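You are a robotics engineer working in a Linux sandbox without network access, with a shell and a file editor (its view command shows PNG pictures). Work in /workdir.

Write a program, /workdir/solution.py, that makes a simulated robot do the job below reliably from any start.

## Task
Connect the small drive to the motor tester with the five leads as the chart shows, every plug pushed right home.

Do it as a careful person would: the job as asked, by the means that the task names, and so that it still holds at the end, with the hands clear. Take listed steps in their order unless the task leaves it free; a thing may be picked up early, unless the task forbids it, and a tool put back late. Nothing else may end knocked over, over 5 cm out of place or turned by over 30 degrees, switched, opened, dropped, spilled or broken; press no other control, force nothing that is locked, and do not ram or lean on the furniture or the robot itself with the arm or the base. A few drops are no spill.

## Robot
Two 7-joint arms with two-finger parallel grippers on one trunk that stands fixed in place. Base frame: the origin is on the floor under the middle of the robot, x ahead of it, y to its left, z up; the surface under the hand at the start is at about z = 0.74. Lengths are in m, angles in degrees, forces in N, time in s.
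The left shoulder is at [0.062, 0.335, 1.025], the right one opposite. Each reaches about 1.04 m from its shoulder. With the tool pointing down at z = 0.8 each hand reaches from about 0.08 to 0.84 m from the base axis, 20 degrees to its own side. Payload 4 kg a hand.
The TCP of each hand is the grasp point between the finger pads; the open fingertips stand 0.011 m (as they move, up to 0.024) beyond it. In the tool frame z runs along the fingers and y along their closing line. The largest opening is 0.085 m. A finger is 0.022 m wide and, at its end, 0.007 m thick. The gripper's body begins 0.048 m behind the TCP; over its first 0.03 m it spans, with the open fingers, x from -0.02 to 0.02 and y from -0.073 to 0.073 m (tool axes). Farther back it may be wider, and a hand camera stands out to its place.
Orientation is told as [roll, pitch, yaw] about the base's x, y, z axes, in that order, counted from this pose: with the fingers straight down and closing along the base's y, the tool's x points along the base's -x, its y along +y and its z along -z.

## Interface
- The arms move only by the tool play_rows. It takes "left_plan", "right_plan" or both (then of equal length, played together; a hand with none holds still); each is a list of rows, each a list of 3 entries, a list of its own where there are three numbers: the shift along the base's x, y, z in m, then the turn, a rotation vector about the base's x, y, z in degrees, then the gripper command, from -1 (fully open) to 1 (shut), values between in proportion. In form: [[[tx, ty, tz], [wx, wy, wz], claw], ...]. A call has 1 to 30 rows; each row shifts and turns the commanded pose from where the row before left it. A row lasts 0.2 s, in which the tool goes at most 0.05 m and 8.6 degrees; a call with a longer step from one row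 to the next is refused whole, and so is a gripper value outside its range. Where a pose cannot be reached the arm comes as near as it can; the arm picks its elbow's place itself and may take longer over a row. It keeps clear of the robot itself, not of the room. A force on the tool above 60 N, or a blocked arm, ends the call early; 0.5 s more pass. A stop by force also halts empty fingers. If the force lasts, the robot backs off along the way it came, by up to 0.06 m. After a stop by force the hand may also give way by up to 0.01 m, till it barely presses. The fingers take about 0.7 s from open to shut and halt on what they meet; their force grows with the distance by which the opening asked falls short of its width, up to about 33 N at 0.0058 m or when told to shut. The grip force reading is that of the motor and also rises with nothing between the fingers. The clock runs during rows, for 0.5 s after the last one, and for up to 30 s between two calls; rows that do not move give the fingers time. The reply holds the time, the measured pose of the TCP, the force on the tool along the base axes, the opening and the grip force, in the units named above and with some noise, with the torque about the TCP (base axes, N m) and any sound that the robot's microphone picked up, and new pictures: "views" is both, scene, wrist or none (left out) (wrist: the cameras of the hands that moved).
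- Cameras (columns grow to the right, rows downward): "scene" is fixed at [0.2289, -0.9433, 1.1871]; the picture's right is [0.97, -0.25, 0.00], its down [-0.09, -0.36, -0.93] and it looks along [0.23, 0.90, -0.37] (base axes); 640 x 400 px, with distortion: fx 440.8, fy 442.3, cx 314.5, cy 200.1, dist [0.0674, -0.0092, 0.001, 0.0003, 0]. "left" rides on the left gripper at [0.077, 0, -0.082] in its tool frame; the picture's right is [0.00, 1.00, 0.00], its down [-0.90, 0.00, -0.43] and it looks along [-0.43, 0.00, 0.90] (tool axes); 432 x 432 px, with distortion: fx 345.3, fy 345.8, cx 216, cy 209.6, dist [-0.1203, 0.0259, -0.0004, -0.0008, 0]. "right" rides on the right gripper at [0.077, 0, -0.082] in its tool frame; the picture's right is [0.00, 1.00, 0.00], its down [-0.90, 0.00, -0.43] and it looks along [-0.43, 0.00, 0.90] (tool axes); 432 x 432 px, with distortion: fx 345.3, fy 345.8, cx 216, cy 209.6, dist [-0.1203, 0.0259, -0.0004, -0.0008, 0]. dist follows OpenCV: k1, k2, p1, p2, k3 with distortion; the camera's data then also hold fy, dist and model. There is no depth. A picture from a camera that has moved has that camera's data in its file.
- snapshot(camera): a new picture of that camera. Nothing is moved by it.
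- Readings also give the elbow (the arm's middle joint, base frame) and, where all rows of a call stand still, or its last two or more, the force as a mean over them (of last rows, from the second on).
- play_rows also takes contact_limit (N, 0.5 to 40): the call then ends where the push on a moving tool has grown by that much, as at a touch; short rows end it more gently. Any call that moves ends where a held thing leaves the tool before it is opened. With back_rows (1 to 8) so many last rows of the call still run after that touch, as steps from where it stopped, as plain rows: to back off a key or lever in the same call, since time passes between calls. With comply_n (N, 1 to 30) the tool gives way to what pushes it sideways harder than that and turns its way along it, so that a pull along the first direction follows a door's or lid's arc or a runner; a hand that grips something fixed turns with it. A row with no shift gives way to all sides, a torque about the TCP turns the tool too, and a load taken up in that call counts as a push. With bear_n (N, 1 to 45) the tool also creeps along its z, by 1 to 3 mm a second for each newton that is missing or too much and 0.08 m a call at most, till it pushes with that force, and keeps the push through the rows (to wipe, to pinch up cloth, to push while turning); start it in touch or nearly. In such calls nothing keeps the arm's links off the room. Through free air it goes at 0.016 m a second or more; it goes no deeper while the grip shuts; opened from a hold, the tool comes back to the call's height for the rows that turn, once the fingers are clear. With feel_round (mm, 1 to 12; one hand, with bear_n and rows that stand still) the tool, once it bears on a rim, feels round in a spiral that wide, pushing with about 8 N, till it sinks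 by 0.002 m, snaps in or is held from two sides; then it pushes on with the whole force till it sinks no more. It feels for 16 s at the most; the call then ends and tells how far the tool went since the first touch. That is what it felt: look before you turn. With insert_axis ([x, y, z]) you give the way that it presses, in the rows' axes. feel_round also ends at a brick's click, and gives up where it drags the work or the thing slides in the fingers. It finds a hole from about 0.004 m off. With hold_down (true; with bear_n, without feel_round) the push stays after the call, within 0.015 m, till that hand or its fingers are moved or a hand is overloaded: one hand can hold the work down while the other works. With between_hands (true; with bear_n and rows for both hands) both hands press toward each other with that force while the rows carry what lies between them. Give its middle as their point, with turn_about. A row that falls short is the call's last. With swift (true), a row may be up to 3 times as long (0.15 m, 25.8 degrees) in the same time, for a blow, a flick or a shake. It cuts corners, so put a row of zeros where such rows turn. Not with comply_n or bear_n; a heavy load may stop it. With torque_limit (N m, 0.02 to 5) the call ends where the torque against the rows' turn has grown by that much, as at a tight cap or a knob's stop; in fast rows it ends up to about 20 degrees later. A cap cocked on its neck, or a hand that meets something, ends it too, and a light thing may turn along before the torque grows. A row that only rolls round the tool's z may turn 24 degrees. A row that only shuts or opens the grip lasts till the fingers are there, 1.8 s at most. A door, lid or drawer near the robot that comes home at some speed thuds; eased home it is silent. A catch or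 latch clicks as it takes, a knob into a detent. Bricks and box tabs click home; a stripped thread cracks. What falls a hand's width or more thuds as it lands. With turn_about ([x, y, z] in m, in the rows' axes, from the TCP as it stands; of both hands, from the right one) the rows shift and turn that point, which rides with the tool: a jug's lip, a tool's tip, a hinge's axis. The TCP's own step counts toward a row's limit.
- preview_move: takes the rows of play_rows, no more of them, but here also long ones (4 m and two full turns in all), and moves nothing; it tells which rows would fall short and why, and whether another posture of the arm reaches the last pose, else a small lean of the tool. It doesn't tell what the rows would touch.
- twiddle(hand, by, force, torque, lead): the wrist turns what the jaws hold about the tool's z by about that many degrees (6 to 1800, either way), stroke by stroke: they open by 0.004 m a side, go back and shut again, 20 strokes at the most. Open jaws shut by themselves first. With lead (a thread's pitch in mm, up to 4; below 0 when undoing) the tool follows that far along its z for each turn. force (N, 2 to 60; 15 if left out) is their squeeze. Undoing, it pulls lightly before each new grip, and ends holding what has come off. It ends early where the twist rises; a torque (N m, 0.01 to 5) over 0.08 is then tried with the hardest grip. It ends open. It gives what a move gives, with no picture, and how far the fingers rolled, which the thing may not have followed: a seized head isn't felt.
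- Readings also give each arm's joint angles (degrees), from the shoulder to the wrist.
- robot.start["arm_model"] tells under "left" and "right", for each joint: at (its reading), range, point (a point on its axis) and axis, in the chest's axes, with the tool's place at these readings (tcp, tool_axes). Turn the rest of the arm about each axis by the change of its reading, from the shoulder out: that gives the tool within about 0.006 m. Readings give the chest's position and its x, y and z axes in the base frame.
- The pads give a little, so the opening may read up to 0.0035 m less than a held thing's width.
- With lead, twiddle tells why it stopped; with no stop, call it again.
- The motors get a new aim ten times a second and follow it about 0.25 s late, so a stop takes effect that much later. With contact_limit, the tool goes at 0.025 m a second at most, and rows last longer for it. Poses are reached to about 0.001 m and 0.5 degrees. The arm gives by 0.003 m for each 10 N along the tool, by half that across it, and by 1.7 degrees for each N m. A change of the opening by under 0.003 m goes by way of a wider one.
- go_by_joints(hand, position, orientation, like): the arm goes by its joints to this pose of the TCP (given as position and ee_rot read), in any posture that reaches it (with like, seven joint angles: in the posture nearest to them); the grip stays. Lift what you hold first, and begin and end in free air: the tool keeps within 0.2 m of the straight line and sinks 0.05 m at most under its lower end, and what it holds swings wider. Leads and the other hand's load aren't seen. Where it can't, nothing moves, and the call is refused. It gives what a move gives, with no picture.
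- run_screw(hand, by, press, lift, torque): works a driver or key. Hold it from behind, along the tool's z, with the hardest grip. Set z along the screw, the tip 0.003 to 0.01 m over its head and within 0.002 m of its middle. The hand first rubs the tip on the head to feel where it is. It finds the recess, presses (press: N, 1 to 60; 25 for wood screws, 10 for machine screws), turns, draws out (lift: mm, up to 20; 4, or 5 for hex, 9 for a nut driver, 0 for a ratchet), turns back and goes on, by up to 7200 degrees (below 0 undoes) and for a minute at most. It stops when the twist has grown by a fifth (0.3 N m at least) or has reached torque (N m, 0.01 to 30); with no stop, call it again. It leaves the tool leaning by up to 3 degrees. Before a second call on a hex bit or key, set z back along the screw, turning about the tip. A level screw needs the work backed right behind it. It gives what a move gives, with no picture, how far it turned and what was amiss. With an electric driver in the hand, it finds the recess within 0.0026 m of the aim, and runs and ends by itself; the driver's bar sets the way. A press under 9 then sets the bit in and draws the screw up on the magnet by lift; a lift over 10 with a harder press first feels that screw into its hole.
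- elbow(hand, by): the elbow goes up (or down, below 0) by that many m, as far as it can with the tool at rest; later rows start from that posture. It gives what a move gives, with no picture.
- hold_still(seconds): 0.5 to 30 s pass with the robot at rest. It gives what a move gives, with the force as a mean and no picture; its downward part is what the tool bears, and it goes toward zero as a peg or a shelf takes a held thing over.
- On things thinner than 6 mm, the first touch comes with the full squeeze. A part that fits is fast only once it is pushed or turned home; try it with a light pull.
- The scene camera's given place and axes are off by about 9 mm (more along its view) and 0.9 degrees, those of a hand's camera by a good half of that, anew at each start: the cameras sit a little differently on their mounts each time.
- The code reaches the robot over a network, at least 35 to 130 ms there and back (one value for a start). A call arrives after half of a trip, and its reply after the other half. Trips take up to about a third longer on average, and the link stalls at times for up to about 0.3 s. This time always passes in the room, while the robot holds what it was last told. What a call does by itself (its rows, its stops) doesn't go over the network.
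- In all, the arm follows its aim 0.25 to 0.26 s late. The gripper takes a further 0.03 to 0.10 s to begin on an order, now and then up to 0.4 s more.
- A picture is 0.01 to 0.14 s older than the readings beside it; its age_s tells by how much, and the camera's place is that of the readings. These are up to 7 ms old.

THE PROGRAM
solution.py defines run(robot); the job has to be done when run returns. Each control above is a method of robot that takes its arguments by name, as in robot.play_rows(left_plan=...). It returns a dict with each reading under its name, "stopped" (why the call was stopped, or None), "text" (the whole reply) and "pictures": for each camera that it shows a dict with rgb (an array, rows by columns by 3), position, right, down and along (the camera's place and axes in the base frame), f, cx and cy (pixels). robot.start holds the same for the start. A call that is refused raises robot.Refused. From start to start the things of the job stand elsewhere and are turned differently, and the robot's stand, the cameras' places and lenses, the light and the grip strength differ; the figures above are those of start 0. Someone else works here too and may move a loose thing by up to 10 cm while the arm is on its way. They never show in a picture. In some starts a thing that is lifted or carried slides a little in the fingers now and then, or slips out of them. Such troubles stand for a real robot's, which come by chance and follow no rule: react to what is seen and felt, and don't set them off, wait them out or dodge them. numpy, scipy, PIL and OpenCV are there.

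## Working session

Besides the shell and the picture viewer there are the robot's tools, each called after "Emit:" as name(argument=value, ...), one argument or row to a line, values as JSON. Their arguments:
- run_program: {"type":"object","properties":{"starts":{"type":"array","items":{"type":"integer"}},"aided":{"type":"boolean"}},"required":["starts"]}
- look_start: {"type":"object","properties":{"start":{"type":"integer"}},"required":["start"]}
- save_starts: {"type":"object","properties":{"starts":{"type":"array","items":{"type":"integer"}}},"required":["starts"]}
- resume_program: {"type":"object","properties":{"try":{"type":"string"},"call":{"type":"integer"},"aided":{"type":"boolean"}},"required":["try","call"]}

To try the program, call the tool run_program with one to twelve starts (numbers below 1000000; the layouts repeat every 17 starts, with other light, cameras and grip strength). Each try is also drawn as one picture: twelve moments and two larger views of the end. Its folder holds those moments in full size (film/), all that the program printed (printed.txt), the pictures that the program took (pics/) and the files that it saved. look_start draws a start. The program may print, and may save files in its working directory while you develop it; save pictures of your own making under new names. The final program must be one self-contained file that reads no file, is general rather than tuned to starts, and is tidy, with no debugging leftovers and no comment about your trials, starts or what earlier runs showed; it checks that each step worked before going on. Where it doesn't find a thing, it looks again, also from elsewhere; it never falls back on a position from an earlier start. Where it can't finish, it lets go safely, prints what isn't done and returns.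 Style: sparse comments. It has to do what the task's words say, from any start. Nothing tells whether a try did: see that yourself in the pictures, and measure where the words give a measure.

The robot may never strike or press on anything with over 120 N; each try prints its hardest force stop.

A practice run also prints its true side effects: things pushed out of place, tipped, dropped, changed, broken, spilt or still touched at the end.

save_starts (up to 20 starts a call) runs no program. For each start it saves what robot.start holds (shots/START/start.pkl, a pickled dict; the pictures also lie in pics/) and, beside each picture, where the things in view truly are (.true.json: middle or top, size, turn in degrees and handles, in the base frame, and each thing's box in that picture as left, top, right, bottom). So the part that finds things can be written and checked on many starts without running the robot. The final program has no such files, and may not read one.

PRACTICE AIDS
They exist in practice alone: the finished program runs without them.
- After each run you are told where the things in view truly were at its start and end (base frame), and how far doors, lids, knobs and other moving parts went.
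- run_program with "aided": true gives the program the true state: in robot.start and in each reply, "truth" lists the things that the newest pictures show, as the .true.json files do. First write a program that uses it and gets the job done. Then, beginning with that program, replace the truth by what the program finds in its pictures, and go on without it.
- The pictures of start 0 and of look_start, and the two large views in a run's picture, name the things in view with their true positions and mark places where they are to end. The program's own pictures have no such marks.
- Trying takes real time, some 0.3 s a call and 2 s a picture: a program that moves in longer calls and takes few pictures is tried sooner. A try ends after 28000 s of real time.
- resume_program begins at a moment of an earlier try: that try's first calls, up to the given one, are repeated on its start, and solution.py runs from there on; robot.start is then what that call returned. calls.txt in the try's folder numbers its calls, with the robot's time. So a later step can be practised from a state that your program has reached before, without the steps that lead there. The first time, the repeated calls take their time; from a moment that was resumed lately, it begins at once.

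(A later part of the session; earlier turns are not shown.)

View /tmp/a0.png

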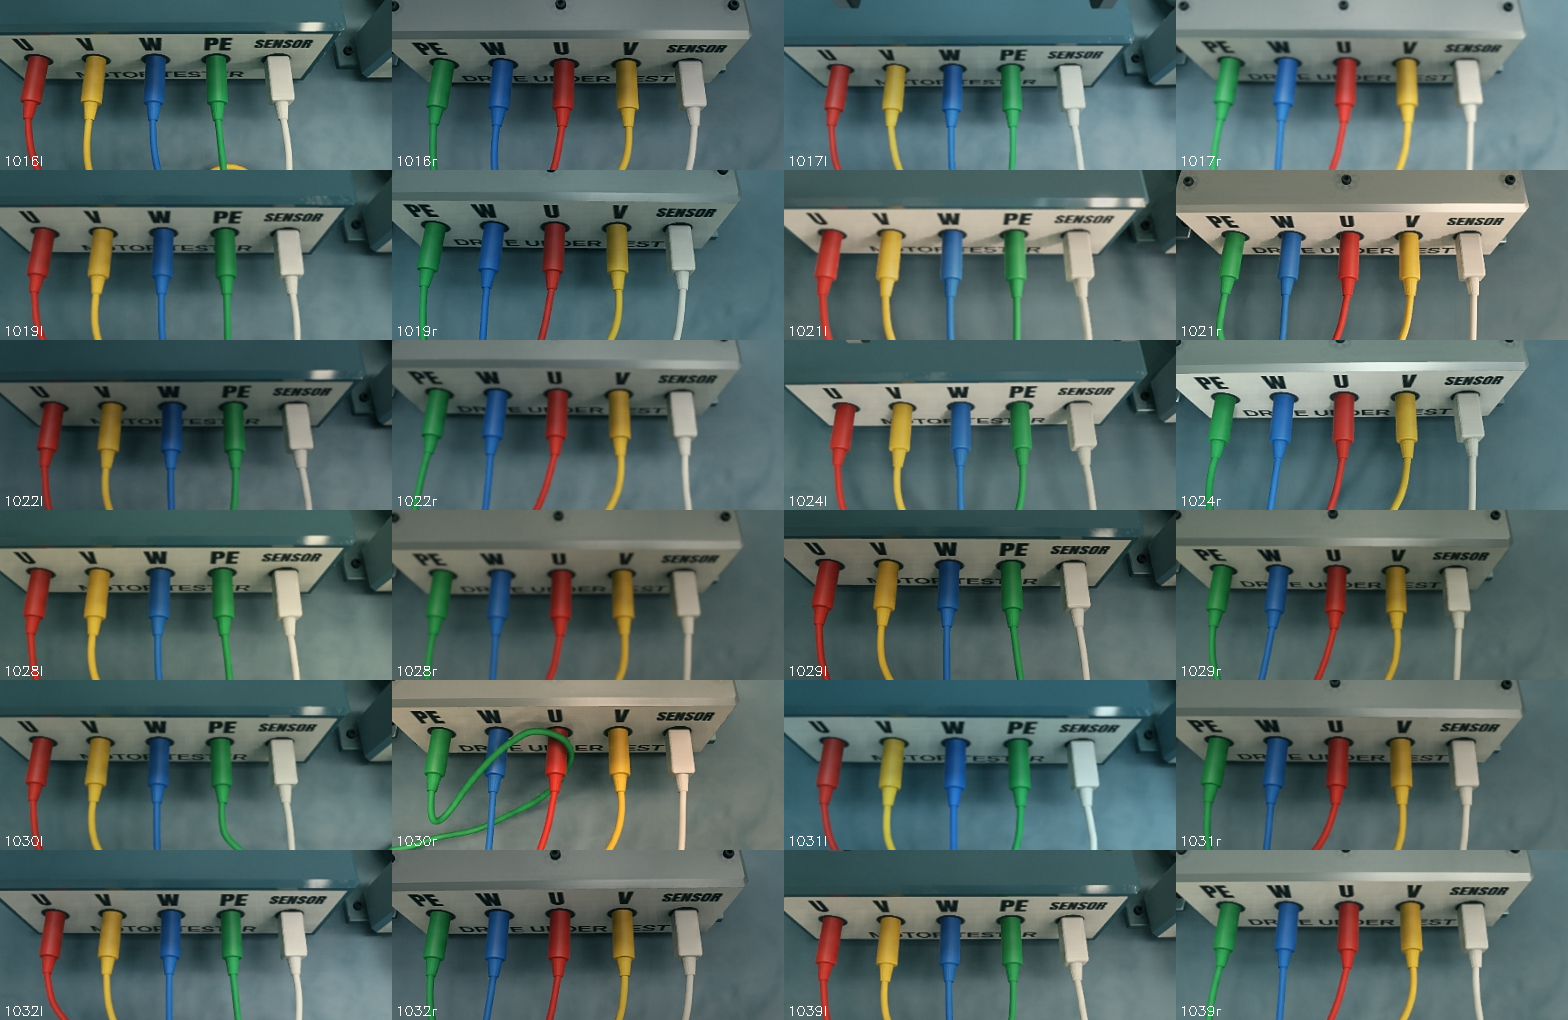

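View /tmp/a1.png

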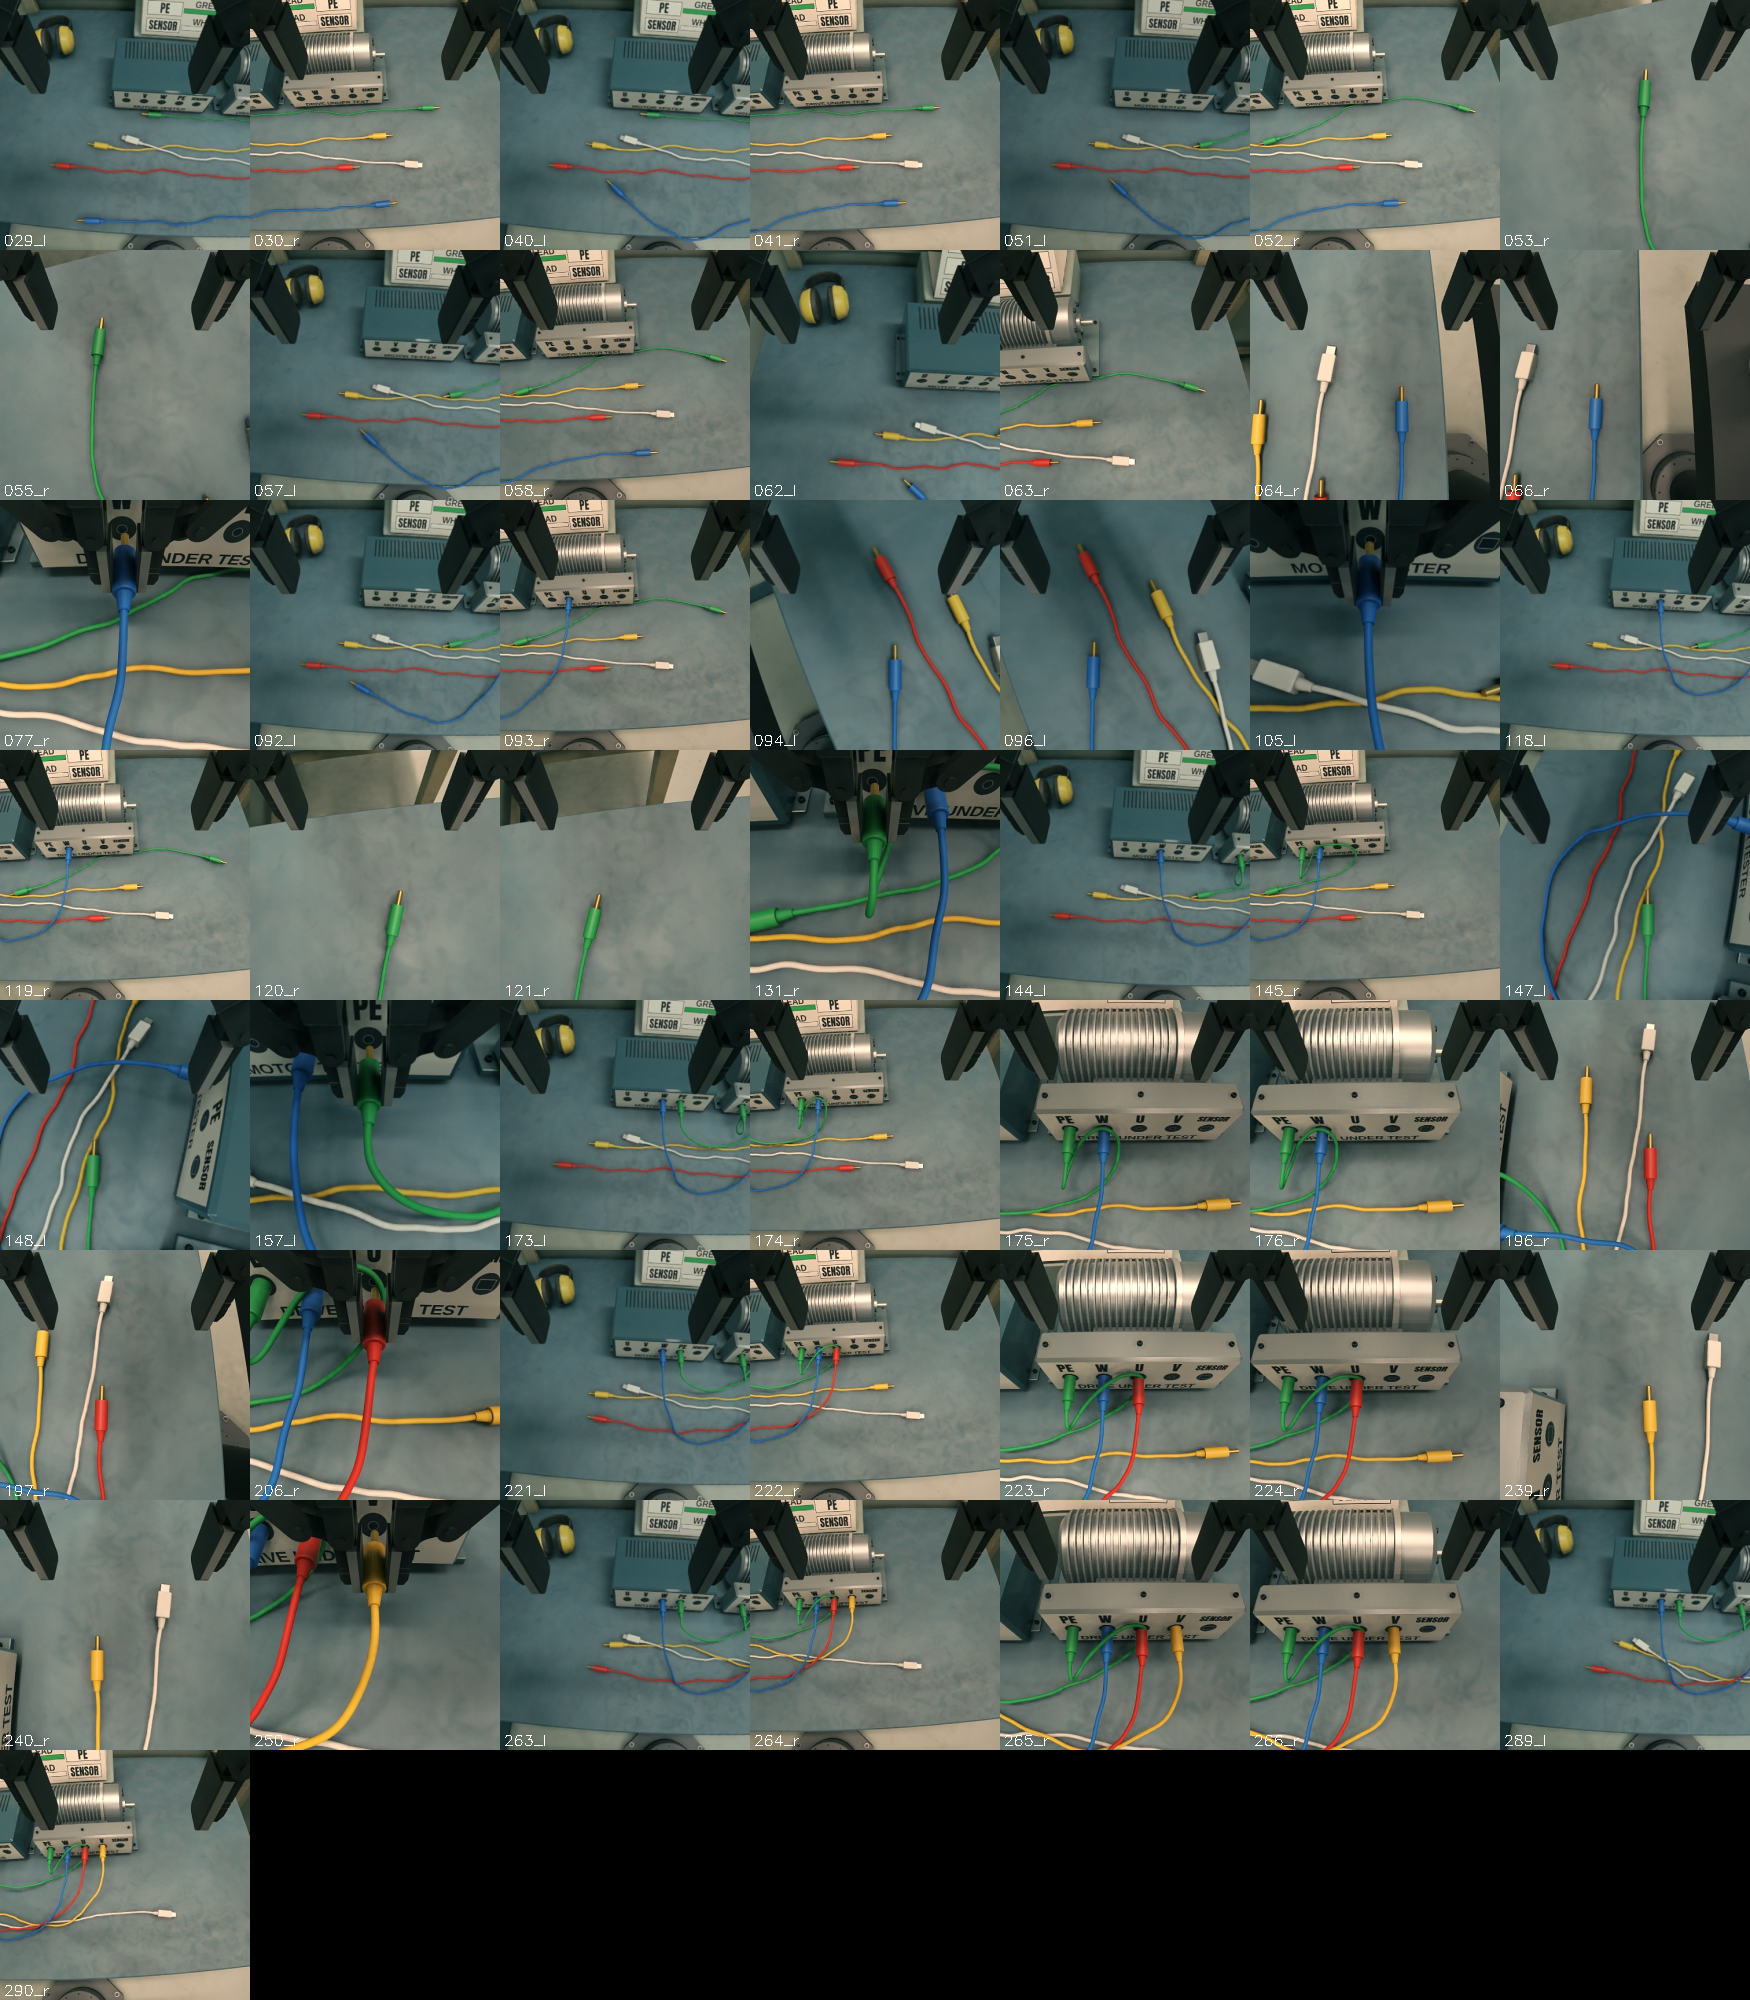

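View /tmp/a2.png

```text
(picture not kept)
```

View /tmp/a3.png

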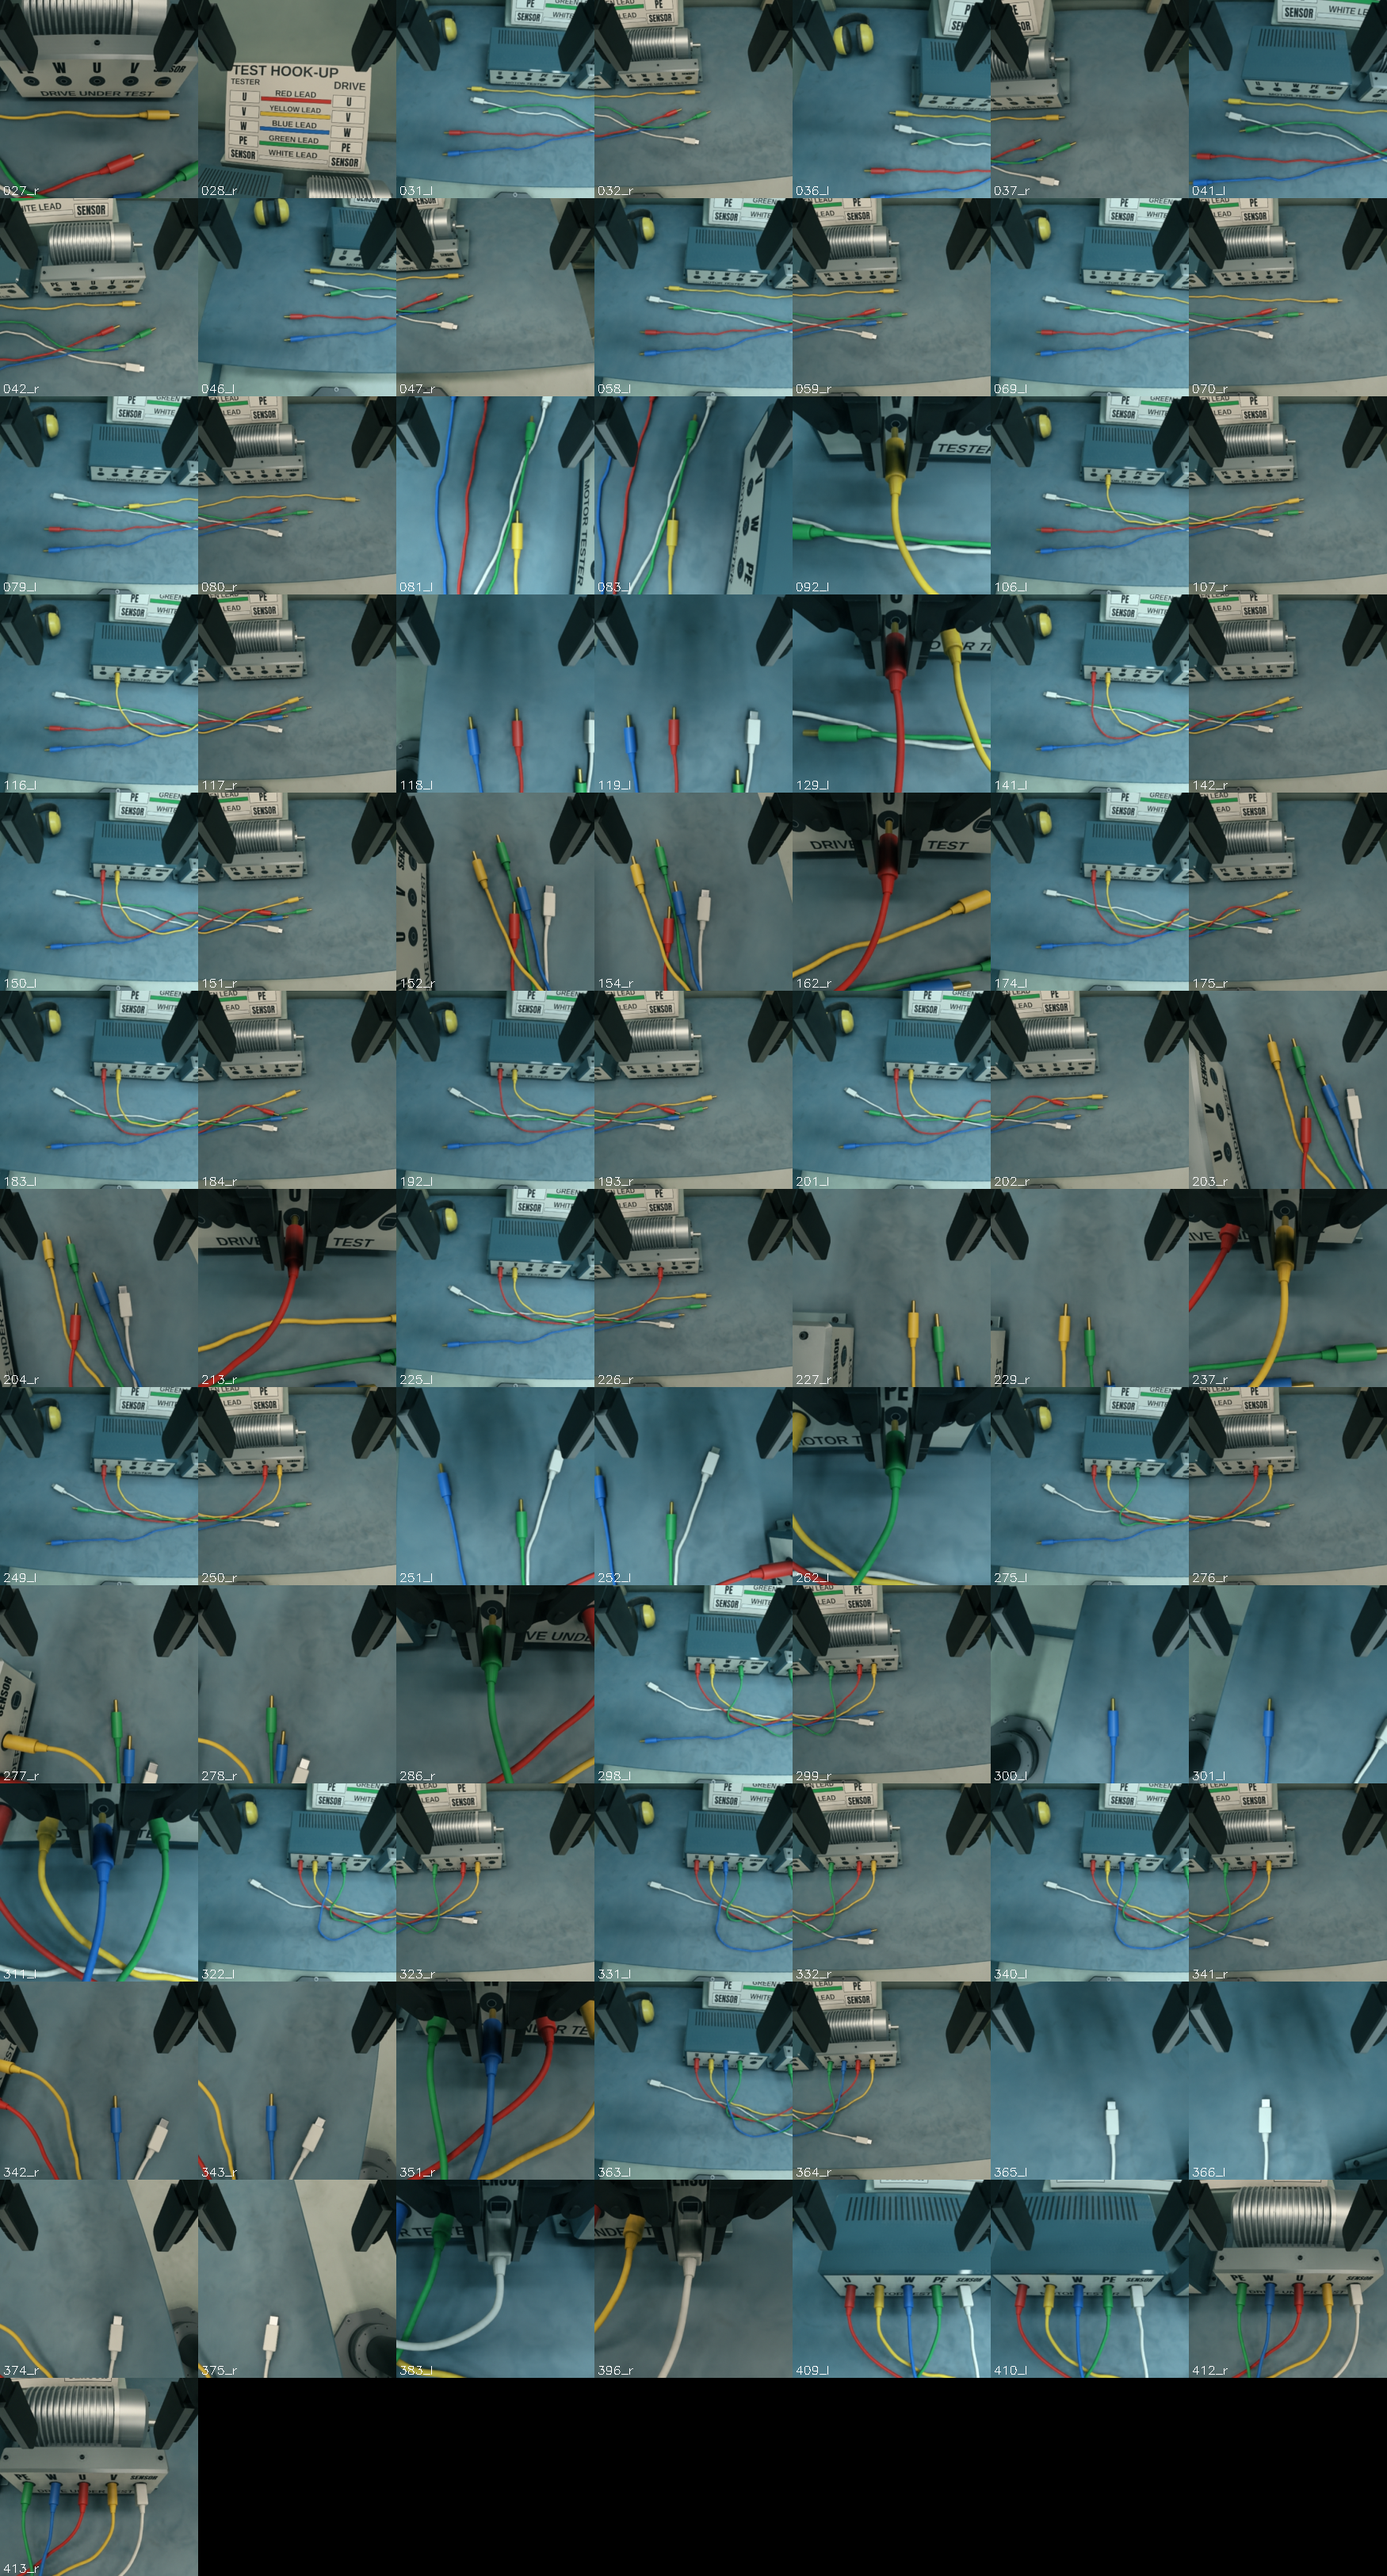

